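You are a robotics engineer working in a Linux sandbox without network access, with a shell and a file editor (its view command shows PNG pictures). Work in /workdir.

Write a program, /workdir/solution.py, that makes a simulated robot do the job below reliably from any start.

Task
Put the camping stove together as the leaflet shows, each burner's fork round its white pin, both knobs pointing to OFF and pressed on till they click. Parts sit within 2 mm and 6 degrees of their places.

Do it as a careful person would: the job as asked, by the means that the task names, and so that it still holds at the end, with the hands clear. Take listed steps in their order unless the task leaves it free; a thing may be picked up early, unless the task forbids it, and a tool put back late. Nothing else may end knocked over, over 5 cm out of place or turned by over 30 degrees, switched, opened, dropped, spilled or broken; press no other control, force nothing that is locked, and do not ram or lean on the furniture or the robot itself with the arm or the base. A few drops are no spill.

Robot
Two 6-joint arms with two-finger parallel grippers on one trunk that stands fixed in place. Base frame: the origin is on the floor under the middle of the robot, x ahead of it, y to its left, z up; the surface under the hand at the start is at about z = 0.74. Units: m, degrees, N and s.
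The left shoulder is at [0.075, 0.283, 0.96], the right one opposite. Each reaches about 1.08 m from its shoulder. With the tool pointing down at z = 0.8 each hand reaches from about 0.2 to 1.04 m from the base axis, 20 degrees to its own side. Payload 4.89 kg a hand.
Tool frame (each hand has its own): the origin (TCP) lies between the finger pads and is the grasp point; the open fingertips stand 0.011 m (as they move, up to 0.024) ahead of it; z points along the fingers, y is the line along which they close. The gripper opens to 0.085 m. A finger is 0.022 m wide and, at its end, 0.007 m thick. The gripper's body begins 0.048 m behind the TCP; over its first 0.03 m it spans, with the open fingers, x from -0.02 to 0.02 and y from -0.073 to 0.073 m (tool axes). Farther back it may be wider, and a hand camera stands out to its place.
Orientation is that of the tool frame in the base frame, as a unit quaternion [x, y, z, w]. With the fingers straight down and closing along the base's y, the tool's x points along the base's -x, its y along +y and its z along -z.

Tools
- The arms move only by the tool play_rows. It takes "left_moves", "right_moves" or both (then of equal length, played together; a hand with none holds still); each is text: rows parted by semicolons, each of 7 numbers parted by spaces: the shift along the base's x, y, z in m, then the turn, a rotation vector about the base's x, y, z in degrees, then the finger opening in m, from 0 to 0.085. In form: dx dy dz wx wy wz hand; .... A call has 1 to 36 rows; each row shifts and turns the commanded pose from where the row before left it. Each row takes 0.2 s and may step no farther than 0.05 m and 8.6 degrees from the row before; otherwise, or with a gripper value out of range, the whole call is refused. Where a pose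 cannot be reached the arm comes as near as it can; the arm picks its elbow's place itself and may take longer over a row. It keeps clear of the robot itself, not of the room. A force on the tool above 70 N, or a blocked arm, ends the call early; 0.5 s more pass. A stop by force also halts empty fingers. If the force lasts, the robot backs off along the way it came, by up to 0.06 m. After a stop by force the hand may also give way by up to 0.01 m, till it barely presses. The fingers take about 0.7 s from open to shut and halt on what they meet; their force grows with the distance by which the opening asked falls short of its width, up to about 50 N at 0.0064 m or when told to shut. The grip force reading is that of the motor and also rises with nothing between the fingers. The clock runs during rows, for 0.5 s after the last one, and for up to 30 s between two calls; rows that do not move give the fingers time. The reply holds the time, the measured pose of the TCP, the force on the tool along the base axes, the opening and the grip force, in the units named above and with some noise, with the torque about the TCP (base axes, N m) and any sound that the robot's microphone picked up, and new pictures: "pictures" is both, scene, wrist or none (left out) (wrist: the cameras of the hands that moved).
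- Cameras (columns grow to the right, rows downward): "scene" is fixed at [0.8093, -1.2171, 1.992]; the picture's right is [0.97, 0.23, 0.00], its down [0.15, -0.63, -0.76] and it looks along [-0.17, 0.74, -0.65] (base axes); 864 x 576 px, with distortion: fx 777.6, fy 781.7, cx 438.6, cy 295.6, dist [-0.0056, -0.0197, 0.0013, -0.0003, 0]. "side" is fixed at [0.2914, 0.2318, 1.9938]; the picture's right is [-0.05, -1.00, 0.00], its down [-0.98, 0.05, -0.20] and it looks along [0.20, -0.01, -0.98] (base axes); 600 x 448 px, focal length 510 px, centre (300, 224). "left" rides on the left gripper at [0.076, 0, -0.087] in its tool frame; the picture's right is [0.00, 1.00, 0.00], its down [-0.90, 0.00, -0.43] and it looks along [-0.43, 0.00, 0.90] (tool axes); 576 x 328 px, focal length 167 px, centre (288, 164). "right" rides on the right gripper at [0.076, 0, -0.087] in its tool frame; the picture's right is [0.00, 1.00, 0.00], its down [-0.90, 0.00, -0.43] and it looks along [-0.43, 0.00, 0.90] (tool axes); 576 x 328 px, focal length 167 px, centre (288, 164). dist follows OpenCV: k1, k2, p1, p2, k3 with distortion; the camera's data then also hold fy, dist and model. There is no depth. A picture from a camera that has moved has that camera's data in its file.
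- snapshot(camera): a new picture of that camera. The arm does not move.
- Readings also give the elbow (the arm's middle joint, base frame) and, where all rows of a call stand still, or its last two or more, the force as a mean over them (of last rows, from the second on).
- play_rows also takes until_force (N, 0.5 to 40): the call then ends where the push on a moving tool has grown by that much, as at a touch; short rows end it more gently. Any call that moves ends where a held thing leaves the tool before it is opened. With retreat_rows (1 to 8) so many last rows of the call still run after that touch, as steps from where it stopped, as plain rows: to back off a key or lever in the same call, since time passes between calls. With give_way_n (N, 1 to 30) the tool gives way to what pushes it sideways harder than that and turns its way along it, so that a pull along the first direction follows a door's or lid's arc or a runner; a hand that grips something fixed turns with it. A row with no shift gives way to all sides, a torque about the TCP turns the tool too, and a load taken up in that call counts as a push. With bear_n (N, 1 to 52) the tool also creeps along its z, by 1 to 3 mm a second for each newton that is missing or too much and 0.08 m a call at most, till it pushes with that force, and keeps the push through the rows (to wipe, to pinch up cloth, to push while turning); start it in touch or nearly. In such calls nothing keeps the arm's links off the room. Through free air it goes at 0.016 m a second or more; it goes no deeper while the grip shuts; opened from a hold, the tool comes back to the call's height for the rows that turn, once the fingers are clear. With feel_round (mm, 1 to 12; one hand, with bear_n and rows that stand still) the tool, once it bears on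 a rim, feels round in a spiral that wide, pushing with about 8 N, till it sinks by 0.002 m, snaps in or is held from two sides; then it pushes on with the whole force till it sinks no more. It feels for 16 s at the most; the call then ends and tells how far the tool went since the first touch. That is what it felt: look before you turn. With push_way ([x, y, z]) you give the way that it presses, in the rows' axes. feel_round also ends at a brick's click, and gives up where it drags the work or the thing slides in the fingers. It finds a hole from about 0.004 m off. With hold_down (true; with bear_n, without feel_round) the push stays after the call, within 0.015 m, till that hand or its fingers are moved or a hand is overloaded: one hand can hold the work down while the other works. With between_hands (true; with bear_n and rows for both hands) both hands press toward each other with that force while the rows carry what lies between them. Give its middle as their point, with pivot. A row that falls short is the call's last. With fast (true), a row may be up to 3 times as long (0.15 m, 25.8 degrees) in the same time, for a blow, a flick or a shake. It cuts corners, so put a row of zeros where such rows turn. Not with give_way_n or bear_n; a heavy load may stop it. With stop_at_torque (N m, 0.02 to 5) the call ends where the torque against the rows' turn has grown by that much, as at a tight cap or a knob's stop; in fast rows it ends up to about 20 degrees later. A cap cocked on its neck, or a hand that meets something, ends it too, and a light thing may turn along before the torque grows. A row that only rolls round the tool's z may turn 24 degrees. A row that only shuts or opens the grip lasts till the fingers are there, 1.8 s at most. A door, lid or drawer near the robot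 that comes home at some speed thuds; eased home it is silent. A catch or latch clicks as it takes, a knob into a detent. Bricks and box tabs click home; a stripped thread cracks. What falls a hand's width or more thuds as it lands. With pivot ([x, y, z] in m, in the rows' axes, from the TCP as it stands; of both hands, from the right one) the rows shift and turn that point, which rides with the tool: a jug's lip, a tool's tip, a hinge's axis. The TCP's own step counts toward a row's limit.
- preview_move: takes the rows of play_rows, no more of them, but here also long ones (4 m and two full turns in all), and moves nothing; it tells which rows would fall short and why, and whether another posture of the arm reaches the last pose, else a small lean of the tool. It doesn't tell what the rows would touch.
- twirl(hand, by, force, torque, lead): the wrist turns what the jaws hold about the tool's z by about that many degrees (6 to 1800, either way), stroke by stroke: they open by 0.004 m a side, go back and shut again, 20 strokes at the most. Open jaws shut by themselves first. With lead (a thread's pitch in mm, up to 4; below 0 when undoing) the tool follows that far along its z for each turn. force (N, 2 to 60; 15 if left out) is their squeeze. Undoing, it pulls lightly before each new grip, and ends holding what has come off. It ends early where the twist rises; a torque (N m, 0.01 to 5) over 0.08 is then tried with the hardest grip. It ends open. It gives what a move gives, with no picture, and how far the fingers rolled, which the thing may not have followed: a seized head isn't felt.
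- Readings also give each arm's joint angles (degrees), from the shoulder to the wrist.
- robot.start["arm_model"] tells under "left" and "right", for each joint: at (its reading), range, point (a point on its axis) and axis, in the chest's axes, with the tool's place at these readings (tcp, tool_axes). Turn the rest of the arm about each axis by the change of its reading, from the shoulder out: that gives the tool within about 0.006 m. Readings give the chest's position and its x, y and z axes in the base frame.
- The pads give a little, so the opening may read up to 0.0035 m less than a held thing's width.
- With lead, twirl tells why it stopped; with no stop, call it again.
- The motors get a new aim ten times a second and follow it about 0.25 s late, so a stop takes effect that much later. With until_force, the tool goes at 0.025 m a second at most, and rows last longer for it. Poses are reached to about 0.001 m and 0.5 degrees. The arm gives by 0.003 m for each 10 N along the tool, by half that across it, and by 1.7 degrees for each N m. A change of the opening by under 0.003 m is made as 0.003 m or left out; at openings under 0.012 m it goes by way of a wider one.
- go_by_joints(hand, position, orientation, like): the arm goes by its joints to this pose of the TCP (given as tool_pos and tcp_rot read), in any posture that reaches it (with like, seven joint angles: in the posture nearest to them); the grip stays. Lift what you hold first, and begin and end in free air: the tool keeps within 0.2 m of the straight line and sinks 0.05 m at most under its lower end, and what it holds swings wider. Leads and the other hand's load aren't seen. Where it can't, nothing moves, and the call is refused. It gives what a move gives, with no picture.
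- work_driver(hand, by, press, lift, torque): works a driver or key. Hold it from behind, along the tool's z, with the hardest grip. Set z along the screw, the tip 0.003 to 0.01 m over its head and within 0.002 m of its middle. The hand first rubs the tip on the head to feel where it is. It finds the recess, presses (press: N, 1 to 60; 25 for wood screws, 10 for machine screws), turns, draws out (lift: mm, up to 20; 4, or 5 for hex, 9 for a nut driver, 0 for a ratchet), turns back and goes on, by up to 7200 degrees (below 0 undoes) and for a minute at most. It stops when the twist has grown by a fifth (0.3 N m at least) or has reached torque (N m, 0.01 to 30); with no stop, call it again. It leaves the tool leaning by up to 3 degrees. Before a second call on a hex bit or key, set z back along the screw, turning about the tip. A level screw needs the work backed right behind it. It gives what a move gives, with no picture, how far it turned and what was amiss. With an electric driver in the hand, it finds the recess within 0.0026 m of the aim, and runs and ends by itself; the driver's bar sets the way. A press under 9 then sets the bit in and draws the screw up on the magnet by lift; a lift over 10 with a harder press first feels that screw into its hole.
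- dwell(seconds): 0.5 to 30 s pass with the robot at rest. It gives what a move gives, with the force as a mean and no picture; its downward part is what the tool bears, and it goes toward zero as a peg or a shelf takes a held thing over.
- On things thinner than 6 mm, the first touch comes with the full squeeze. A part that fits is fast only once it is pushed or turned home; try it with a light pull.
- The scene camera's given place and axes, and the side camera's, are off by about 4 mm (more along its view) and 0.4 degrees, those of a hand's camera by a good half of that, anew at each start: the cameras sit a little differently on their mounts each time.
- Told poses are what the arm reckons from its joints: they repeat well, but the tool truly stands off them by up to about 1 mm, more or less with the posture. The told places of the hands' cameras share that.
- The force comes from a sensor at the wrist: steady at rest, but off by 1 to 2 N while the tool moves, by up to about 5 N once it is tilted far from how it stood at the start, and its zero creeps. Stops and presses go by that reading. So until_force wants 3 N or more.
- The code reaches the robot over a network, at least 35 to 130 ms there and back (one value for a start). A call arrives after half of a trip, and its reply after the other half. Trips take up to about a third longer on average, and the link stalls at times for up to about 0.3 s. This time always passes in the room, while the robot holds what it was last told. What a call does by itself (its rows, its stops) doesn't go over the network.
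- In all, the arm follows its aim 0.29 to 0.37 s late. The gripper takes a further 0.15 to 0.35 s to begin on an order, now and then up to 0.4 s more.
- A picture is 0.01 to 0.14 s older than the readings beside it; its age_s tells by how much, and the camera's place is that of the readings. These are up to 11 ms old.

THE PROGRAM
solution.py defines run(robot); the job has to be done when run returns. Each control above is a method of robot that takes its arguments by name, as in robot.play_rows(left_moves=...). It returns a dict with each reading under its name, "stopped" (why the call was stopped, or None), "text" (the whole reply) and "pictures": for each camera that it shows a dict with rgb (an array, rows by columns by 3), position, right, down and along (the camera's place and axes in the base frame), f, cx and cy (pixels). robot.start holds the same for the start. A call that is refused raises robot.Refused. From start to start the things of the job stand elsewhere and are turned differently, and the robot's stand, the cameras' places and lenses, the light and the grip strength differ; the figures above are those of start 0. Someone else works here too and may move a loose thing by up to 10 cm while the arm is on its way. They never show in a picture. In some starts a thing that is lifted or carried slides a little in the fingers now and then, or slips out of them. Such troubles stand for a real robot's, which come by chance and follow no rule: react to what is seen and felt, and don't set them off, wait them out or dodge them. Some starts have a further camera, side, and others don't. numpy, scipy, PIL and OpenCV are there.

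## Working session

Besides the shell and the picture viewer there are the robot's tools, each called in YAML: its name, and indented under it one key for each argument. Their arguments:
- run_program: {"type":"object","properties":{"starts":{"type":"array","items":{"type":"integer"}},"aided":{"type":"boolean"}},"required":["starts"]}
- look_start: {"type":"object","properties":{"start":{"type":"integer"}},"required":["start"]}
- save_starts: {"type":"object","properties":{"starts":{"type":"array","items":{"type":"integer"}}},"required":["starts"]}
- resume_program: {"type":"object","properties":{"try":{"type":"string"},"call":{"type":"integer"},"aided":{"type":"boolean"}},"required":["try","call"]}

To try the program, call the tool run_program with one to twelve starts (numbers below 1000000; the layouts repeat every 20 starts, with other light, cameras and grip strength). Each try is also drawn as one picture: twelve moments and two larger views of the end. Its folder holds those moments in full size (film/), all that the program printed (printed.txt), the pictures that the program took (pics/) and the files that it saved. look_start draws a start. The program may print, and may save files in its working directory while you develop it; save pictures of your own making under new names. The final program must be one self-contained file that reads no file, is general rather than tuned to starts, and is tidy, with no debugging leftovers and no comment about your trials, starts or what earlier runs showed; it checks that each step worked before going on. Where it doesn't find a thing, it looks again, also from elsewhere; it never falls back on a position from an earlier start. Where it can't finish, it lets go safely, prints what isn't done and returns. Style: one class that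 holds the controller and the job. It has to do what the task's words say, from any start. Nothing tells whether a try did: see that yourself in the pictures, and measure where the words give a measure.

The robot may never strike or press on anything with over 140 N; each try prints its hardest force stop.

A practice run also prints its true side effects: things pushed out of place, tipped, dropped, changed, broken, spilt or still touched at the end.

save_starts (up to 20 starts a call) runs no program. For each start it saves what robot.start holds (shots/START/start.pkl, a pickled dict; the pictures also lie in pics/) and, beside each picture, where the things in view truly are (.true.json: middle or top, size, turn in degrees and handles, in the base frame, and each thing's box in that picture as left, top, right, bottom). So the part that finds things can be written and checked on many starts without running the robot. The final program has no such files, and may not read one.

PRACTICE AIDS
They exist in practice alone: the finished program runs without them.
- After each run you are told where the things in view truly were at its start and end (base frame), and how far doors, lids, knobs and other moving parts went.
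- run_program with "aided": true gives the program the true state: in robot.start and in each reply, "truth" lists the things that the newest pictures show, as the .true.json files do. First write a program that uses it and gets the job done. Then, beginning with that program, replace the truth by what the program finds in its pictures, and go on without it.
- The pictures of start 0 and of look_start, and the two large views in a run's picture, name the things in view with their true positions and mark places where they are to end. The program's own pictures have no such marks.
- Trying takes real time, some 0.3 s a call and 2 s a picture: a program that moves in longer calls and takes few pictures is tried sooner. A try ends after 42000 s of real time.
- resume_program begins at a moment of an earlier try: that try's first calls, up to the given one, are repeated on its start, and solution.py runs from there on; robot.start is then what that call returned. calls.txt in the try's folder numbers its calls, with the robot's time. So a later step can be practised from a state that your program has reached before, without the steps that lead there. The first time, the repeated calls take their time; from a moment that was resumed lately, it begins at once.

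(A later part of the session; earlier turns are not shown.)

View /workdir/runs/028_start54/film.png

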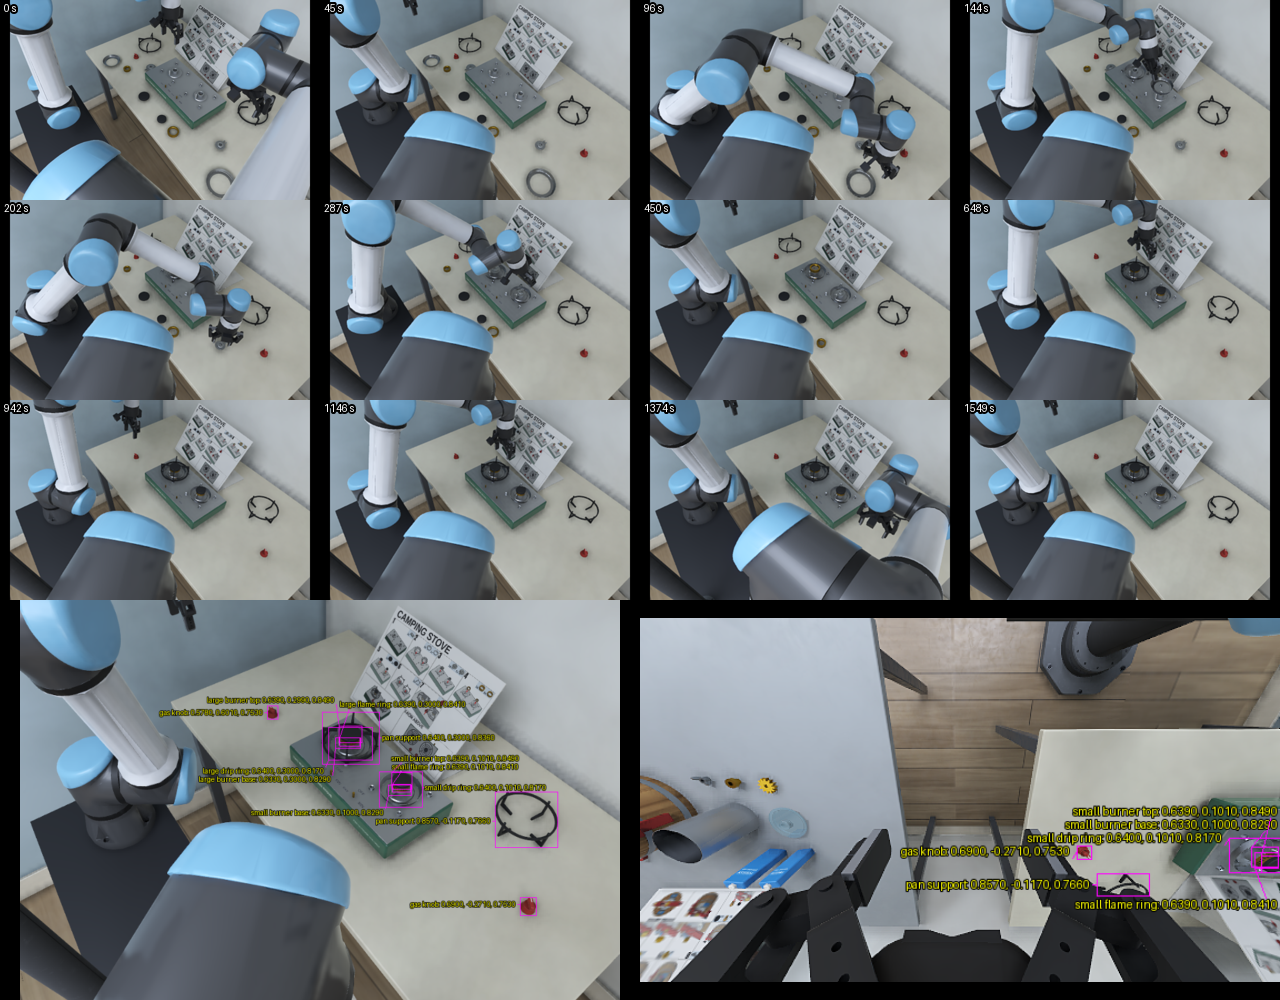

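```bash
cd /workdir && ls && wc -l src/*.py && cat dev/build.sh && cat src/d_job.py
```

```text
dev
m.png
m2.png
pics
runs
shots
solution.py
src
start0
  327 src/a_shapes.py
  417 src/b_vision.py
  238 src/c_plan.py
  613 src/d_job.py
 1595 total
#!/bin/sh
cd /workdir
if [ "$1" = final ]; then cat src/*.py > solution.py; else cat src/*.py dev/hook.py $1 > solution.py; fi
python3 -c "import ast;ast.parse(open('solution.py').read())" && wc -l solution.py


# ---------------------------------------------------------------- the job

WIDE = 0.085
TOO_COSTLY = 28
# How far over its seat a part is lined up, in mm.
HOVER = {"drip ring": 40, "burner base": 18, "flame ring": 13, "burner top": 12,
         "pan support": 12, "gas knob": 20}
# Spots in the stove's frame: where the cameras look, where a fallen part may lean on a burner,
# and where a part may be set aside.
LOOKOUTS = [(x, side * y, -PLATE_HEIGHT) for side in (1, -1)
            for x, y in ((-0.21, 0.1), (-0.17, 0.38), (0.06, 0.42))]
PLATE_LOOKOUTS = [(-0.03, 0.1, 0), (-0.03, -0.1, 0)]
NOOKS = [(x, y, 0) for x in (-0.021, 0.021) for y in (-0.121, -0.079, 0.079, 0.121)]
SPARE_SPOTS = [(x, y, -PLATE_HEIGHT) for x in (-0.21, -0.17, -0.11, -0.04, 0.03)
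               for y in np.arange(-0.42, 0.43, 0.04)]


class StoveAssembly:
    """Moves the two arms, keeps track of what lies where, and fits the parts in order."""

    def __init__(self, robot):
        self.robot = robot
        self.reading = robot.start
        self.base = {hand: np.array(robot.start["arm_model"][hand]["point"][0])
                     + robot.start["chest position"] for hand in HANDS}
        self.opening = dict.fromkeys(HANDS, WIDE)
        self.mount = {}
        self.fix = dict.fromkeys(HANDS, np.eye(4))
        self.offset = dict.fromkeys(HANDS, np.zeros(3))
        self.stove = None
        self.table = TABLE_Z
        self.loose = []
        self.seated = {}
        self.doubts = collections.Counter()
        self.setbacks = 0
        self.random = np.random.default_rng(0)
        self.heard = ""

    # ------------------------------------------------------------ moving

    def tool(self, hand):
        pose = shift(*self.reading[hand + "_tool_pos"] + self.offset[hand])
        pose[:3, :3] = Rotation.from_quat(self.reading[hand + "_tcp_rot"]).as_matrix()
        return pose

    def gap(self, hand):
        return max(self.reading[hand + "_opening"], 0)

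    def move(self, hand, *goals, opening=None, stride=0.04, wait=0, pictures="none", **guards):
        """Plays the way through the goals; tells whether it ran to its end."""
        if opening is not None:
            self.opening[hand] = opening
        poses = path(self.base[hand], [self.tool(hand), *goals], stride)
        rows = rows_of(poses + poses[-1:] * wait, self.opening[hand])
        for first in range(0, len(rows), 36):
            try:
                self.reading = self.robot.play_rows(
                    **{hand + "_moves": ";".join(rows[first:first + 36])}, **guards,
                    pictures=pictures if first + 36 >= len(rows) else "none")
            except self.robot.Refused:
                self.reading = {**self.reading, "pictures": None}
                return False
            self.heard += str(self.reading.get("heard") or "")
            if self.reading["stopped"]:
                return False
        return True

    def align(self, hand, goal):
        """Moves to the goal, and again while the joints' friction leaves the tool off it."""
        for _ in range(3):
            if not self.move(hand, goal, until_force=10) or apart(self.tool(hand), goal) < 0.5 * MM:
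                break

    def lower(self, hand, z, forces=(5, 10), slack=2 * MM):
        """Goes straight down till it meets something; tells whether that was at the height z."""
        for force in forces:
            self.move(hand, raised(self.tool(hand), z - 4 * MM), stride=0.004, until_force=force)
            if self.tool(hand)[2, 3] < z + slack:
                return True
        return False

    def look(self, hand, *goals, **options):
        """Moves through the goals and takes a picture with that hand's camera."""
        self.move(hand, *goals, wait=1, pictures="wrist", **options)
        picture = (self.reading.get("pictures") or {}).get(hand)
        if picture is None or self.reading["stopped"]:
            picture = self.robot.snapshot(camera=hand)["pictures"][hand]
        return self.view(hand, picture)

    def view(self, hand, picture):
        tool = self.tool(hand)
        mount = self.mount.setdefault(hand, carry(inverse(tool), picture["position"]))
        return make_view(picture, tool, self.gap(hand), mount, self.fix[hand])

    def headroom(self, hand, tools, points):
        """How far, at the least, the arm stays above all known things in these poses."""
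        points = arm_points(self.base[hand], tools, points)
        heights = relief(self.stove, self.bodies())[-1][map_cells(points)]
        return (points[..., 2] - np.maximum(heights, self.table)).min()

    def route(self, hand, goal, start=None, load=None):
        """Waypoints to the goal: over all known things, and in front of the leaflet."""
        start = self.tool(hand) if start is None else start
        corners = [start, goal]
        for pose in (start, goal) if apart(start, goal) > 0.06 else ():
            behind = (inverse(self.stove) @ pose)[0, 3] - 0.03
            if behind > 0.03:
                corners.insert(-1, shift(*-behind * self.stove[:3, 0]) @ pose)
        level = np.array(path(self.base[hand], [raised(pose, 0) for pose in corners], 0.01))
        if load is None:
            z = max(0.034 - self.headroom(hand, level, hand_points(WIDE)),
                    np.clip(goal[2, 3], self.table + 0.11, self.table + 0.2))
        else:
            sag = 0.13 * np.linalg.norm(load[:, :2], axis=1).max()
            z = 0.014 + sag - self.headroom(hand, level, np.vstack([hand_points(0.06), load]))
        return [raised(pose, max(z, pose[2, 3])) for pose in corners] + [goal]

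    def reachable(self, hand, goals):
        poses = path(self.base[hand], [self.tool(hand), *goals], 0.25, 50, pause=0)
        rows = ";".join(rows_of(poses, self.opening[hand]))
        try:
            return "fall short" not in self.robot.preview_move(**{hand + "_moves": rows})["text"]
        except self.robot.Refused:
            return False

    def park(self, hand):
        """Moves a hand up and to its own side; tells whether it got there."""
        x, y, _ = self.base[hand]
        goal = shift(x + 0.33, y + 0.22 * np.sign(y), self.table + 0.36) @ POINT_DOWN
        for _ in range(3):
            if np.linalg.norm(self.tool(hand)[:3, 3] - goal[:3, 3]) < 0.03:
                return True
            self.move(hand, *self.route(hand, goal))
        return apart(self.tool(hand), goal) < 0.1

    def make_room(self, hand):
        if not self.park(HANDS[1 - HANDS.index(hand)]):
            raise RuntimeError(f"the other arm cannot make room for the {hand} one")

    def look_at(self, spot, hands=HANDS, distance=0.2, turned=0):
        """A picture of a spot, by the hand and from the side that suit best."""
        tools = np.array([shift(*spot) @ turn("z", yaw + turned) @ turn("y", lean) @ POINT_DOWN
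                          @ shift(-0.045, 0, -distance)
                          for yaw in (0, -30, 30) for lean in (10, 0, 20, -10, -25)])
        crowded = crowding(relief(self.stove, self.bodies()), self.stove,
                           carry(tools, hand_points(WIDE)))
        costs = np.array([crowded + strain(self.base[hand], tools) for hand in hands])
        best, pick = np.unravel_index((costs + 0.02 * np.arange(len(tools))).argmin(), costs.shape)
        hand = hands[best]
        self.make_room(hand)
        goal = within_reach(self.base[hand], tools[pick])
        while trespass(self.stove, carry(goal, hand_points(WIDE))) > 0.02:
            goal[:3, 3] -= 0.01 * self.stove[:3, 0]
        goal[2, 3] += max(0.025 - self.headroom(hand, goal, hand_points(WIDE)), 0)
        return self.look(hand, *self.route(hand, goal), opening=WIDE)

    def look_round(self, spot):
        """Yields pictures of a spot from above and from three sides."""
        for step in ((0, 0), (0, 0.1), (0, -0.1), (-0.09, 0)):
            yield self.look_at(spot + self.stove[:3, :2] @ step, distance=0.09)

    # ------------------------------------------------------------ finding the stove

    def spot_stove(self, view):
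        """The best fit of the stove anywhere in the picture."""
        plate = self.table + PLATE_HEIGHT
        plane = from_above(view, plate + 3 * MM, view.camera[:3, 3] + (0.15, 0, 0), 0.55, 3 * MM)
        guesses = sweep(plane, STOVE, plate, range(-180, 180, 3), count=2)
        guesses += [pose @ shift(-0.042) @ turn("z", 180) for pose in guesses]
        return max((self.close_in(view, pose) for pose in guesses), key=lambda seen: seen.match)

    def close_in(self, view, pose):
        """The fit of the stove from a pose that may be a centimetre off."""
        steps = np.arange(-10, 11, 2.5) * MM
        pose = search(view, STOVE, pose, {0: steps, 1: steps, 2: steps[1::3],
                                          5: np.arange(-1.5, 2, 1.5) * DEG})[0]
        return fit([view], STOVE, pose, spread(5, 5, 5, 1, 1, 2))

    def find_stove(self):
        pictures = self.robot.start["pictures"]
        views = itertools.chain(
            (self.view(hand, pictures[hand]) for hand in HANDS if hand in pictures),
            (self.look(hand, raised(self.tool(hand), z), shift(x, y, z) @ POINT_DOWN, opening=WIDE)
             for x in (0.5, 0.7, 0.4) for z in (self.table + 0.32,)
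             for hand, y in (("left", 0.2), ("right", -0.25), ("left", 0.5), ("right", 0.0))))
        for view in views:
            seen = self.spot_stove(view)
            if seen.match > 0.28 and seen.share > 0.4:
                self.stove = upright(seen.pose)
                return
        raise RuntimeError("the stove was not found")

    def calibrate(self, hand):
        """Learns where the hand's camera truly sits, from views of the bare stove."""
        self.make_room(hand)
        known = self.stove
        spot = self.stove @ shift(-0.04, 0.03 * np.sign(self.base[hand][1]), 0.1)
        sightings = []
        for yaw, lean in ((0, 0), (0, 25), (75, 10), (0, -25), (-75, 10), (30, -15), (-30, 20)):
            pose = shift(*spot[:3, 3]) @ turn("z", yaw) @ turn("y", lean) @ POINT_DOWN
            view = self.look(hand, *self.route(hand, within_reach(self.base[hand], pose)),
                             opening=WIDE)
            seen = self.close_in(view, self.stove) if sightings else self.spot_stove(view)
            if seen.match > 0.35:
                sightings.append((view, seen))
                self.fix[hand], stove = hand_eye(sightings, upright(seen.pose))
                self.stove = upright(stove)
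            if len(sightings) == 5:
                break
        if len(sightings) < 3:
            raise RuntimeError(f"the {hand} camera does not make out the stove")
        if hand != HANDS[0]:
            self.offset[hand] = known[:3, 3] - self.stove[:3, 3]
            self.stove = known
        self.table = self.stove[2, 3] - PLATE_HEIGHT

    def follow_stove(self, view, covers=()):
        """Measures the stove anew; it may have been shifted."""
        covers = [*self.on_stove(), *covers]
        seen = fit([view], STOVE, self.stove, spread(3, 3, 0.7, 0.05, 0.05, 1), covers=covers)
        if seen.match < 0.25:
            seen = max(seen, self.spot_stove(view), key=lambda seen: seen.match)
        if seen.match > 0.25:
            self.stove = upright(seen.pose)

    # ------------------------------------------------------------ finding the parts

    def fitted(self, without=None):
        """Shape and pose, in the stove's frame, of all that stands on the stove."""
        return ([(MOUNTS[size], shift(0, y * MM, 0)) for size, y in BURNER_Y.items()]
                + [body for name, body in self.seated.items() if name != without])

    def on_stove(self):
        return [(shape, self.stove @ pose) for shape, pose in self.fitted()]

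    def bodies(self, without=None):
        """Shape and pose of all that stands on the stove or lies on the table."""
        return self.on_stove() + [(seen.shape, seen.pose) for seen in self.loose
                                  if seen is not without]

    def forget(self, seen):
        self.loose = [other for other in self.loose if other is not seen]

    def stands(self, seen):
        return tilt_of(seen.pose) < 0.6 and abs(seen.pose[2, 3] - self.table) < 4 * MM

    def wanted(self, shape):
        return sum(other is shape and name not in self.seated for name, other, _ in STEPS)

    def scan(self, view, centre, span):
        """Renews what is known of the parts that stand on the table within span of a centre."""
        view = masked(view, [carry(self.stove, STOVE_BODY)])
        sightings = [measure_upright(view, shape, pose, self.table) for shape, pose in hints(
            view, filter(self.wanted, SHAPES), self.table, centre, span)]
        sightings = [seen for seen in sightings if free_table(self.stove, seen.pose[:3, 3])]
        for seen in self.loose:
            in_view = (abs(seen.pose[:2, 3] - centre[:2]).max() < span - seen.shape.radius
                       and in_sight(view, carry(seen.pose, seen.shape.points), []).mean() > 0.8)
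            sightings.append(
                measure_upright(view, seen.shape, seen.pose, self.table) if in_view else seen)
        self.loose = distinct(filter(convincing, sightings))

    def survey(self, hand):
        """Looks over the table on one hand's side of the stove."""
        for lookout in LOOKOUTS:
            if lookout[1] * self.base[hand][1] > 0:
                spot = carry(self.stove, lookout)
                self.scan(self.look_at(spot, (hand,)), spot, 0.26)

    def make_out(self, views, shape, spot):
        """The likeliest way in which a part lies near a spot, on the stove or on the table."""
        spot = np.r_[spot[:2], ground(self.stove, spot)]
        if spot[2] < self.stove[2, 3]:
            views = [masked(view, [carry(self.stove, STOVE_BODY)]) for view in views]
        bodies = self.bodies()
        heights = relief(self.stove, bodies)[1]
        sightings = rummage(views, shape, spot, bodies)
        for seen in sightings:
            seen.score *= credence(seen, self.stove, bodies, heights)
        return max(sightings, key=lambda seen: seen.score)

    def leads(self, shape, centre, turned):
        """What may be a missing part in a new picture of the place round a centre, best first."""
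        view = self.look_at(centre, distance=self.table + 0.21 - centre[2], turned=turned)
        known = [seen.pose for seen in self.loose] + [
            pose for other, pose in self.on_stove() if other is shape]
        spots = [spot for spot in carry(self.stove, NOOKS) if np.linalg.norm(spot - centre) < 0.15]
< truncated lines 310-324 >
...ght(views[0], seen.shape, seen.pose, self.table)
            if level.score > 0.8 * seen.score:
                return level
        return seen

    def hunt(self, shape, near):
        """Finds a part that has gone astray: first near a spot, then farther and farther off."""
        lookouts = sorted(carry(self.stove, LOOKOUTS + PLATE_LOOKOUTS),
                          key=lambda spot: np.linalg.norm(spot[:2] - near[:2]))
        for (least, turned), centre in itertools.product(
                ((0.42, 0), (0.22, 45)), (np.r_[near[:2], ground(self.stove, near)], *lookouts)):
            for lead in self.leads(shape, centre, turned)[:3]:
                seen = self.examine(lead) if lead.score > least else lead
                if seen.score > least and convincing(seen):
                    return seen
        raise RuntimeError(f"a {shape.kind} cannot be found")

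    # ------------------------------------------------------------ handling

    def plan(self, seen, seats, ways):
        """Hand, grasp and tool poses that take a part most safely to one of the seats."""
        maps = relief(self.stove, self.bodies(without=seen))

        def costs(hand, grasp, poses):
            base, tools = self.base[hand], poses @ grasp.tool
            cost = strain(base, tools) + self.random.uniform(0, self.setbacks, len(tools))
            fair = cost < TOO_COSTLY
            if fair.any():
                cost[fair] += crowding(maps, self.stove,
                                       arm_points(base, tools[fair], hand_points(grasp.opening)))
            return cost

        lying, plans = alike(seen.shape, seen.pose), []
        for grasp, hand in itertools.product(ways, HANDS):
            take = costs(hand, grasp, lying)
            plans += [SimpleNamespace(cost=grasp.cost + take[i], hand=hand, grasp=grasp,
                                      take=lying[i] @ grasp.tool)
                      for i in take.argsort()[:3] if take[i] < TOO_COSTLY]
        plans = sorted(plans, key=lambda plan: plan.cost)[:200]
        for plan in plans:
            put = costs(plan.hand, plan.grasp, self.stove @ seats @ plan.grasp.rest)
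            plan.seat = seats[put.argmin()] @ plan.grasp.rest
            plan.cost += put.min() if put.min() < TOO_COSTLY else np.inf
        for plan in sorted(plans, key=lambda plan: plan.cost)[:25]:
            if plan.cost == np.inf:
                break
            self.make_room(plan.hand)
            put = self.stove @ plan.seat @ plan.grasp.tool
            if self.reachable(plan.hand, self.route(plan.hand, plan.take)
                              + self.route(plan.hand, put, start=plan.take)):
                return plan
        return None

    def holds(self, plan):
        return abs(self.gap(plan.hand) - plan.grasp.width) < min(3.5 * MM, 0.6 * plan.grasp.width)

    def approach(self, shape, seat):
        """Brings a hand over a part for the seat, planning anew until it lies as planned."""
        for _ in range(5):
            surest = sorted((seen for seen in self.loose if seen.shape is shape),
                            key=lambda seen: -seen.score)[:self.wanted(shape)]
            if not surest:
                break
            seen = min(surest, key=lambda seen: apart(seen.pose, self.stove @ seat))
            plan = self.plan(seen, alike(shape, seat), grasps(shape))
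            spot = seen.pose[:3, 3]
            view = self.look_at(spot, (plan.hand,) if plan else HANDS, 0.1 + shape.height)
            self.scan(view, spot, 0.2)
            for now in self.loose:
                if now.shape is shape and agree(shape, now.pose, seen.pose, 8 * MM, 12):
                    if plan:
                        plan.take = planar(shape, seen.pose, now.pose) @ plan.take
                    return now, plan
        return None, None

    def grip(self, seen, plan):
        """Shuts the fingers on the part; returns its pose in the tool frame, or None."""
        hand, grasp, shape = plan.hand, plan.grasp, seen.shape
        way = way_out(plan.take)
        hover = shift(*(0.035 if self.stands(seen) else 0.06) * way) @ plan.take
        view = self.look(hand, *self.route(hand, hover), opening=grasp.opening)
        if self.stands(seen):
            now = measure_upright(view, shape, seen.pose, self.table)
            if now.score < 0.3 or not agree(shape, now.pose, seen.pose, 8 * MM, 12):
                return None
            plan.take = planar(shape, seen.pose, now.pose) @ plan.take
        tips = carry(plan.take, hand_points(grasp.width))
        clearance = (tips[:, 2] - ground(self.stove, tips)).min()
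        take = shift(0, 0, max(1.5 * MM - clearance, 0)) @ plan.take
        self.align(hand, shift(*0.028 * way) @ take)
        self.move(hand, take, stride=0.006, until_force=8)
        if np.linalg.norm(self.tool(hand)[:3, 3] - take[:3, 3]) < 2.5 * MM:
            self.shut(plan, gently=not self.stands(seen))
            if self.holds(plan):
                self.forget(seen)
                held = inverse(self.tool(hand)) @ plan.take @ inverse(grasp.tool)
                held[1, 3] = inverse(grasp.tool)[1, 3]
                return held
        self.let_go(plan)
        return None

    def shut(self, plan, gently):
        """Shuts the fingers; gently is in steps, since their tips move ahead as they close."""
        grasp = plan.grasp
        for opening in np.arange(grasp.opening, grasp.width, -3.5 * MM)[1:] if gently else ():
            self.move(plan.hand, opening=opening, wait=1)
        self.move(plan.hand, opening=max(grasp.width - 12 * MM, 0), wait=2)

    def lift(self, plan, height):
        """Lifts the held part a little; tells whether it came along freely."""
        free = self.move(plan.hand, shift(0, 0, height) @ self.tool(plan.hand), until_force=15)
        return free and self.holds(plan)

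    def let_go(self, plan):
        """Opens the fingers, draws them out and takes a picture."""
        self.move(plan.hand, opening=plan.grasp.opening, wait=2)
        tool = self.tool(plan.hand)
        return self.look(plan.hand, shift(*0.04 * way_out(tool)) @ tool)

    def put_down(self, shape, plan, held, goal):
        """Carries the held part to a tool pose at the table and lowers it there."""
        way = self.route(plan.hand, goal, load=carry(held, shape.hull))
        self.move(plan.hand, *way[:-1])
        if self.holds(plan):
            self.lower(plan.hand, goal[2, 3], slack=6 * MM)

    def place(self, shape, plan, held):
        """Carries the part to its seat and sets it in; tells whether it went all the way down.

        A knob that has slid between the pads is not pressed on; it has to be taken anew.
        """
        hand, hover = plan.hand, HOVER[shape.kind] * MM
        goal = self.stove @ plan.seat @ inverse(held)
        aims = [(0, 0), (0, 0), (1.5, 0), (-1.5, 0), (0, 1.5), (0, -1.5)]
        for _ in range(12):
            above = shift(0, 0, hover + 8 * MM) @ goal
            if apart(self.tool(hand), goal) > 8 * MM:
                view = self.look(hand, *self.route(hand, above, load=carry(held, shape.hull))[:-1])
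            else:
                view = self.look(hand, above, until_force=8)
            if not (aims and self.holds(plan)):
                break
            now, slid = in_hand(view, shape, held)
            if shape is KNOB and np.linalg.norm(now[:3, 3] - held[:3, 3]) > 3 * MM:
                break
            held = now if slid else held
            self.follow_stove(view, [(shape, view.tool @ now)])
            goal = self.stove @ plan.seat @ inverse(now)
            if apart(view.tool, goal) < 2.5 * MM and view.tool[2, 3] < goal[2, 3] + hover + 0.015:
                self.align(hand, shift(*np.multiply(aims.pop(0), MM), hover - 3 * MM) @ goal)
                if self.set_in(shape, hand, goal[2, 3]) and self.holds(plan):
                    return True
        return False

    def set_in(self, shape, hand, z):
        """Lowers the held part into its seat; a knob is pressed on till it clicks.

        A drip ring is held by one side only, so it may hang askew and touch down early.
        """
        if shape is not KNOB:
            return self.lower(hand, z, slack=(3 if shape.kind == "drip ring" else 2) * MM)
        self.heard = ""
        if not self.lower(hand, z, (5, 12, 20), 5 * MM):
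            return False
        for force in (30, 52, 52):
            if not self.clicked():
                self.move(hand, wait=8, bear_n=force, push_way=[0, 0, -1])
        push = max(self.reading[hand + "_contact_force"][2], 0)
        self.move(hand, shift(0, 0, 0.42 * MM * push) @ self.tool(hand), stride=0.005)
        return self.clicked()

    def clicked(self):
        return "snap" in self.heard or "click" in self.heard

    # ------------------------------------------------------------ putting right

    def free_spots(self, seen):
        """Spots on the table that have room for a part, the near and roomy ones first."""
        maps = relief(self.stove, self.bodies(without=seen))
        spots = np.array([shift(*spot) for spot in SPARE_SPOTS])
        rings = [carry(self.stove @ spots, circle(r, 5)[:, :3] * MM) for r in range(8, 120, 8)]
        free = [crowding(maps, self.stove, ring) < 2 for ring in rings]
        room = 8 * MM * np.cumprod(free, 0).sum(0)
        far = [apart(self.stove @ spot, seen.pose) for spot in spots]
        return [spots[i] for i in np.argsort(far - 4 * room) if room[i] > seen.shape.radius + 0.008]

    def set_aside(self, seen):
        """Stands a part on a free spot of the table; returns where it was last."""
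        shape = seen.shape
        spots = self.free_spots(seen)
        ways = waist_grasps(shape) + ([] if shape is KNOB else grasps(shape))
        righting = [way for way in ways if way.rest[2, 2] > 0]
        beside = [spot for spot in spots
                  if abs(spot[1, 3]) > 0.27 and apart(self.stove @ spot, seen.pose) > 0.06]
        for chosen, holds in ((spots[:27:3], righting), (spots[27::3], righting),
                              (beside[:8], ways)):
            seats = [spot @ turn("z", yaw) for spot in chosen for yaw in range(0, 360, 30)]
            plan = seats and self.plan(seen, np.array(seats), holds)
            if plan:
                break
        else:
            raise RuntimeError(f"a {shape.kind} lies where it cannot be taken")
        held = self.grip(seen, plan)
        self.forget(seen)
        if held is not None:
            if self.lift(plan, 0.07):
                self.put_down(shape, plan, held, self.stove @ plan.seat @ inverse(held))
            self.let_go(plan)
        return self.tool(plan.hand)[:3, 3]

    def recover(self, shape, near):
        """Finds a part that has gone astray and sees to it that it stands on the table."""
        for _ in range(7):
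            seen = self.hunt(shape, near)
            self.loose.append(seen)
            if self.stands(seen):
                return
            near = self.set_aside(seen)
            self.setbacks += 1
        raise RuntimeError(f"a {shape.kind} has fallen and cannot be stood up")

    def sits(self, name, view=None):
        """Whether a fitted part is seen in its seat; while in doubt, more pictures are taken."""
        shape, seat = self.seated[name]
        middle = carry(self.stove @ seat, (0, 0, shape.height / 2))
        views = []
        for view in itertools.chain([view] if view else [], self.look_round(middle)):
            self.follow_stove(view)
            views.append(anchored(view, self.stove))
            seen = measure(views, shape, seat, spread(1, 1, 1, 2, 2, 3), self.fitted(without=name))
            if (seen.score > 0.3 and agree(shape, seen.pose, seat, 1.8 * MM, 5)
                    and tilt_of(seen.pose) < 4 and abs(seen.pose[2, 3] - seat[2, 3]) < 2 * MM):
                return True
        return False

    def check(self, name, view=None):
        """Takes a part off again, twice at the most, if it does not sit; its support goes first."""
        if self.doubts[name] > 2 or self.sits(name, view):
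            return
        self.doubts[name] += 1
        if self.doubts[name] <= 2:
            for other in (name.replace("burner top", "pan support"), name):
                if other in self.seated:
                    shape, seat = self.seated.pop(other)
                    self.recover(shape, (self.stove @ seat)[:3, 3])

    def review(self):
        """Checks the fitted parts that show; each of the first six steps' is hidden by the next."""
        for index, (name, _, _) in enumerate(STEPS):
            if name in self.seated and not (index < 6 and STEPS[index + 2][0] in self.seated):
                self.check(name)

    # ------------------------------------------------------------ the steps

    def install(self, name, shape, seat):
        """One attempt at a step; if it fails, the part is left standing on the table."""
        seen, plan = self.approach(shape, seat)
        if plan is None:
            self.recover(shape, self.set_aside(seen) if seen else self.stove[:3, 3])
            return
        held = self.grip(seen, plan)
        if held is None:
            if self.setbacks >= 2:
                self.forget(seen)
                self.recover(shape, seen.pose[:3, 3])
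            return
        placed = False
        try:
            placed = self.lift(plan, 0.015) and self.place(shape, plan, held)
        finally:
            if not placed and self.holds(plan):
                self.put_down(shape, plan, held, plan.take)
            view = self.let_go(plan)
        if placed:
            self.seated[name] = shape, plan.seat
            self.check(name, view)
        else:
            self.recover(shape, view.tool[:3, 3])
            self.review()

    def assemble(self):
        """Works on the first step that is not done, until all are done and seen to hold."""
        attempts = collections.Counter()
        while len(self.seated) < len(STEPS):
            name, shape, seat = next(step for step in STEPS if step[0] not in self.seated)
            self.setbacks = attempts[name]
            attempts[name] += 1
            if attempts[name] > 9:
                raise RuntimeError(f"the {name} could not be fitted")
            self.install(name, shape, seat)
            if len(self.seated) == len(STEPS):
                self.review()

    def run(self):
        try:
            self.find_stove()
            for hand in HANDS:
                self.calibrate(hand)
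                self.survey(hand)
            self.assemble()
        except (RuntimeError, ValueError, self.robot.Refused) as trouble:
            print("Stopped:", trouble)
        for hand in HANDS if self.stove is not None else ():
            self.park(hand)
        missing = [name for name, _, _ in STEPS if name not in self.seated or self.doubts[name] > 2]
        print("Not done: " + ", ".join(missing) if missing else "The stove is assembled.")


def run(robot):
    StoveAssembly(robot).run()
```

```bash
cd /workdir && sed -n 268,300p src/d_job.py && cat dev/hook.py dev/inject1.py && cat dev/sum.sh
```

```text
            if lookout[1] * self.base[hand][1] > 0:
                spot = carry(self.stove, lookout)
                self.scan(self.look_at(spot, (hand,)), spot, 0.26)

    def make_out(self, views, shape, spot):
        """The likeliest way in which a part lies near a spot, on the stove or on the table."""
        spot = np.r_[spot[:2], ground(self.stove, spot)]
        if spot[2] < self.stove[2, 3]:
            views = [masked(view, [carry(self.stove, STOVE_BODY)]) for view in views]
        bodies = self.bodies()
        heights = relief(self.stove, bodies)[1]
        sightings = rummage(views, shape, spot, bodies)
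        for seen in sightings:
            seen.score *= credence(seen, self.stove, bodies, heights)
        return max(sightings, key=lambda seen: seen.score)

    def leads(self, shape, centre, turned):
        """What may be a missing part in a new picture of the place round a centre, best first."""
        view = self.look_at(centre, distance=self.table + 0.21 - centre[2], turned=turned)
        known = [seen.pose for seen in self.loose] + [
            pose for other, pose in self.on_stove() if other is shape]
        spots = [spot for spot in carry(self.stove, NOOKS) if np.linalg.norm(spot - centre) < 0.15]
        for level, possible in ((self.table, free_table), (self.stove[2, 3], over_plate)):
            spots += [pose[:3, 3] for _, pose in hints(view, [shape], level, centre, 0.22)
                      if possible(self.stove, pose[:3, 3])
                      and all(apart(pose, other) > 0.012 for other in known)]
        return distinct(self.make_out([view], shape, spot) for spot in spots)

    def examine(self, lead):
        """What pictures from several sides make of a lead."""
        middle = carry(lead.pose, (0, 0, lead.shape.height / 2))
        self.loose.append(lead)
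        views = list(self.look_round(middle))


# ================================================================ development hook
import pickle as _pickle, functools as _ft, time as _time
np.set_printoptions(precision=1, suppress=True, linewidth=200)
_LOG = []
import builtins as _b
_TR = open('trace.txt', 'w')
def print(*a, **k):
    _b.print(*a, **k, file=_TR, flush=True)
    if str(a[0]).startswith(('The stove', 'Not done', 'Stopped')): _b.print(*a)
_NAME = {id(s): n for n, s, _ in STEPS}
_NAME[id(SUPPORT)] = 'pan support'; _NAME[id(KNOB)] = 'gas knob'
def _p(T): return '(%.1f %.1f %.1f y%.1f t%.1f)' % (*T[:3, 3] * 1000, yaw_of(T), tilt_of(T))
def _d(T): d = step_of(T); return str(np.r_[d[:3] / MM, d[3:] / DEG])
class _Robot:
    def __init__(s, r): s.r = r; s.start = r.start; s.Refused = r.Refused; s.n = 0; s.last = r.start; s.pics = 0
    def __getattr__(s, name):
        f = getattr(s.r, name)
        def call(**kw):
            try: r = f(**kw)
            except s.Refused as e: print('   #%d STOP REFUSED' % s.n, name, str(e)[:150]); raise
            s.n += 1
            if name == 'preview_move':
                if 'short' in r['text']: print('   #%d preview' % s.n, r['text'][:200])
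                return r
            s.last = r
            if r.get('pictures'): s.pics += 1
            if r.get('heard'): print('   #%d heard' % s.n, r['heard'])
            if r['stopped'] and 'as much as was asked' not in r['stopped']: print('   #%d STOP' % s.n, r['stopped'])
            if 'bear_n' in kw: print('   #%d' % s.n, [l for l in r['text'].split('\n') if not l.startswith(('left_', 'right_', 'chest', 'time', 'truth'))][:4], [(r[h + '_tool_pos'], r[h + '_contact_force']) for h in HANDS if h + '_moves' in kw])
            return r
        return call
def _truth(job, name, near):
    T = [t for t in job.robot.last.get('truth') or [] if t['name'] == name]
    if not T: return ''
    t = min(T, key=lambda t: np.linalg.norm(np.subtract(t['centre'], near[:3, 3])))
    return ' TRUE %s y%s t%s z%s' % (t['centre'], t['yaw'], t['tilt'], t['foot_top_z'][0])
_CTX = []
def _wrap(owner, name, after=None, before=None):
    f = getattr(owner, name) if owner else globals()[name]
    @_ft.wraps(f)
    def g(*a, **k):
        if before: before(*a, **k)
        _CTX.append(name)
        try: r = f(*a, **k)
        finally: _CTX.pop()
        if after: after(r, *a, **k)
        return r
    if owner: setattr(owner, name, g)
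    else: globals()[name] = g
_JOB = [None]
_mv = make_view
def make_view(picture, tool, opening, mount, fix):
    v = _mv(picture, tool, opening, mount, fix); j = _JOB[0]
    if j:
        v.index = len(_LOG)
        _LOG.append(dict(picture={**picture, 'rgb': None}, png=cv2.imencode('.png', picture['rgb'])[1], tool=tool, opening=opening, fix=fix, mount=mount, stove=j.stove, table=j.table,
                         seated={k: p for k, (s, p) in j.seated.items()}, ctx=list(_CTX), part=getattr(j, '_part', None), call=j.robot.n, truth=j.robot.last.get('truth'), notes={}))
    return v
_S = StoveAssembly
def _n(j): return '#%d v%d' % (j.robot.n, len(_LOG) - 1)
def _begin(j, name, *a, **k): j._part = name; print('==', name, _n(j), 't=%.0f' % j.reading['time'])
_wrap(_S, 'install', before=_begin)
def _moved(r, j, hand, *goals, **k):
    if r and goals and 'until_force' not in k and np.linalg.norm(j.tool(hand)[:3, 3] - goals[-1][:3, 3]) > 0.003:
        print('   SHORT', _n(j), hand, _p(j.tool(hand) @ POINT_DOWN), _p(goals[-1] @ POINT_DOWN), [l for l in j.reading['text'].split('\n') if 'short' in l])
_wrap(_S, 'move', _moved)
_wrap(_S, 'close_in', lambda r, j, v, p: print('  stove', _n(j), _p(r.pose), 'm%.2f s%.2f' % (r.match, r.share)))
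_wrap(_S, 'calibrate', lambda r, j, h: print(' calibrated', h, _d(j.fix[h]), j.offset[h] * 1000, _p(j.stove)))
_wrap(_S, 'follow_stove', lambda r, j, *a, **k: print('  follow', _n(j), _p(j.stove)))
def _scan(r, j, v, c, span):
    _LOG[v.index]['notes']['scan'] = (c, span)
    print('  scan', _n(j), '; '.join('%s %.2f (%.0f %.0f y%.0f)' % (_NAME[id(s.shape)].replace('burner ', '').replace('large ', 'L').replace('small ', 'S').replace(' ring', '').replace('pan ', '').replace('gas ', ''), s.score, *s.pose[:2, 3] * 1000, yaw_of(s.pose)) for s in j.loose if abs(s.pose[:2, 3] - c[:2]).max() < span))
_wrap(_S, 'scan', _scan)
_wrap(_S, 'plan', lambda r, j, seen, *a, **k: print('  plan', _n(j), r and '%s cost %.1f take %s put %s w%.0f rest %.0f' % (r.hand, r.cost, _p(r.take @ POINT_DOWN), _p(j.stove @ r.seat @ r.grasp.tool @ POINT_DOWN), r.grasp.width * 1000, tilt_of(r.seat))))
def _mu(r, v, shape, pose, **k):
    if _CTX and _CTX[-1] == 'grip':
        _LOG[v.index]['notes']['upright'] = r.pose
        print('  close', _n(_JOB[0]), _p(r.pose), 'score %.2f' % r.score, _truth(_JOB[0], _NAME[id(shape)], r.pose))
_wrap(None, 'measure_upright', lambda r, *a, **k: _mu(r, *a[:3]))
def _ih(r, v, shape, held, *a, **k):
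    r = SimpleNamespace(pose=r[0], slid=r[1], match=0)
    _LOG[v.index]['notes']['held'] = (held, r.pose); pads = shift(0, 0, 0.015)
    print('  held', _n(_JOB[0]), _d(inverse(pads) @ r.pose @ inverse(held) @ pads), 'SLID' * bool(r.slid), _p(v.tool @ r.pose), _truth(_JOB[0], _NAME[id(shape)], v.tool))
_wrap(None, 'in_hand', _ih)
_wrap(_S, 'grip', lambda r, j, seen, plan: print('  grip', _n(j), r is not None, 'gap %.1f' % (j.gap(plan.hand) * 1000)))
def _desc(r, j, hand, *goals, **k):
    if _CTX and _CTX[-1] == 'grip' and k.get('stride') == 0.006:
        d = inverse(goals[-1]) @ j.tool(hand)
        if np.linalg.norm(d[:3, 3]) > 0.0015 or not r: print('  descent', _n(j), r, (j.tool(hand)[:3, 3] - goals[-1][:3, 3]) * 1000, _d(d), j.reading[hand + '_contact_force'])
_wrap(_S, 'move', _desc)
_wrap(_S, 'lift', lambda r, j, plan, h: r or print('  LIFT failed', _n(j), 'gap %.1f' % (j.gap(plan.hand) * 1000)))
_wrap(_S, 'lower', lambda r, j, hand, z, *a, **k: print('  down', _n(j), r, '%.1f' % ((j.tool(hand)[2, 3] - z) * 1000), j.reading[hand + '_contact_force']))
_wrap(_S, 'place', lambda r, j, shape, plan, *a, **k: print('  place', _n(j), r, 'gap %.1f' % (j.gap(plan.hand) * 1000), _p(j.tool(plan.hand) @ POINT_DOWN)))
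_wrap(_S, 'let_go', lambda r, j, plan: None, before=lambda j, plan: abs(j.reading[plan.hand + '_contact_force'][2]) > 12 and print('  loaded let_go', j.reading[plan.hand + '_contact_force']))
def _ms(r, views, shape, pose, *a, **k):
    if _CTX and _CTX[-1] == 'sits':
        j = _JOB[0]; _LOG[views[-1].index]['notes']['seat'] = (_NAME[id(shape)], pose, r.pose)
        print('  sits?', _n(j), _NAME[id(shape)], len(views), _d(nudge([0,0,0,0,0,yaw_of(pose)*DEG]) @ inverse(pose) @ r.pose @ nudge([0,0,0,0,0,-yaw_of(pose)*DEG])), 'score %.2f' % r.score, _truth(j, _NAME[id(shape)], j.stove @ pose))
_wrap(None, 'measure', _ms)
_wrap(_S, 'sits', lambda r, j, name, *a: r or print('  NOT SITTING', name, _n(j)))
def _mo(r, j, views, shape, spot):
    _LOG[views[-1].index]['notes'].setdefault('make_out', []).append((_NAME[id(shape)], [v.index for v in views], spot, r.pose, r.score, [(_NAME[id(s.shape)], s.pose) for s in j.loose]))
    print('  make_out', _n(j), len(views), _NAME[id(shape)], _p(r.pose), 'score %.2f' % r.score, _truth(j, _NAME[id(shape)], r.pose) if len(views) > 1 else '')
_wrap(_S, 'make_out', _mo)
_wrap(_S, 'hunt', lambda r, j, shape, near: print('  FOUND', _n(j), _NAME[id(shape)], _p(r.pose), 'score %.2f' % r.score, 'stands' * j.stands(r).__int__(), 'rel', (inverse(j.stove) @ r.pose)[:3, 3] * 1000, _truth(j, _NAME[id(shape)], r.pose)), before=lambda j, shape, near: print('  HUNT', _n(j), _NAME[id(shape)], near * 1000))
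_wrap(_S, 'set_aside', before=lambda j, seen: print('  ASIDE', _n(j), _NAME[id(seen.shape)]))
_wrap(_S, 'review', before=lambda j: print(' review', _n(j)))
def run(robot):
    t0 = _time.time(); c0 = _time.process_time()
    job = _JOB[0] = StoveAssembly(_Robot(robot))
    try: job.run()
    finally:
        _pickle.dump(_LOG, open('log.pkl', 'wb'))
        print([l for l in job.reading['text'].split('\n') if 'hardest' in l], end=' ')
        print('calls', job.robot.n, 'pictures', job.robot.pics, 'time', job.reading['time'], 'real %.0f cpu %.0f' % (_time.time() - t0, _time.process_time() - c0))

# practice only: opens the fingers on the way to the seat at a few steps, to exercise the recovery
import random as _random
_place = StoveAssembly.place
def _place_dropping(job, shape, plan, held):
    if not hasattr(job, '_rng'):
        job._rng = _random.Random(int(1e4 * sum(job.robot.start['left_tool_pos'])))
        job._drops = set(job._rng.sample([n for n, _, _ in STEPS], 3))
    if job._part not in job._drops:
        return _place(job, shape, plan, held)
    job._drops.remove(job._part)
    hand = plan.hand
    way = job.route(hand, shift(0, 0, 0.008 + HOVER[shape.kind] * MM) @ job.stove @ plan.seat @ inverse(held), load=carry(held, shape.hull))
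    poses = path(job.base[hand], [job.tool(hand), *way], 0.04)
    k = job._rng.randint(len(poses) // 3, len(poses) - 2)
    poses = poses + poses[-1:] * 4
    rows = rows_of(poses[:k + 1], 0) + rows_of(poses[k:k + 5], plan.grasp.opening + 0.01)
    for first in range(0, len(rows), 36):
        job.reading = job.robot.play_rows(**{hand + '_moves': ';'.join(rows[first:first + 36])}, pictures='none')
    job.move(hand, opening=plan.grasp.opening + 0.01, wait=3)
    print('  DROP', _n(job), _NAME[id(shape)], 'row', k, 'of', len(poses) - 5, _p(poses[k] @ POINT_DOWN))
    return False
StoveAssembly.place = _place_dropping
#!/bin/sh
# dev/sum.sh RUN : notable lines of each try
cd /workdir/runs
for d in $(ls -d $1_* | sort -V); do echo "## $d $(tail -1 $d/trace.txt)"; grep -E "STOP|SHORT|NOT SIT|FOUND|ASIDE|LIFT|Stopped|Not done|loaded|grip .* False|down .* False|place .* False|plan .* None|DROP" $d/trace.txt | cut -c1-${2:-170} | sed 's/; the commanded pose is now the measured one//' | head -${3:-14}; done
```

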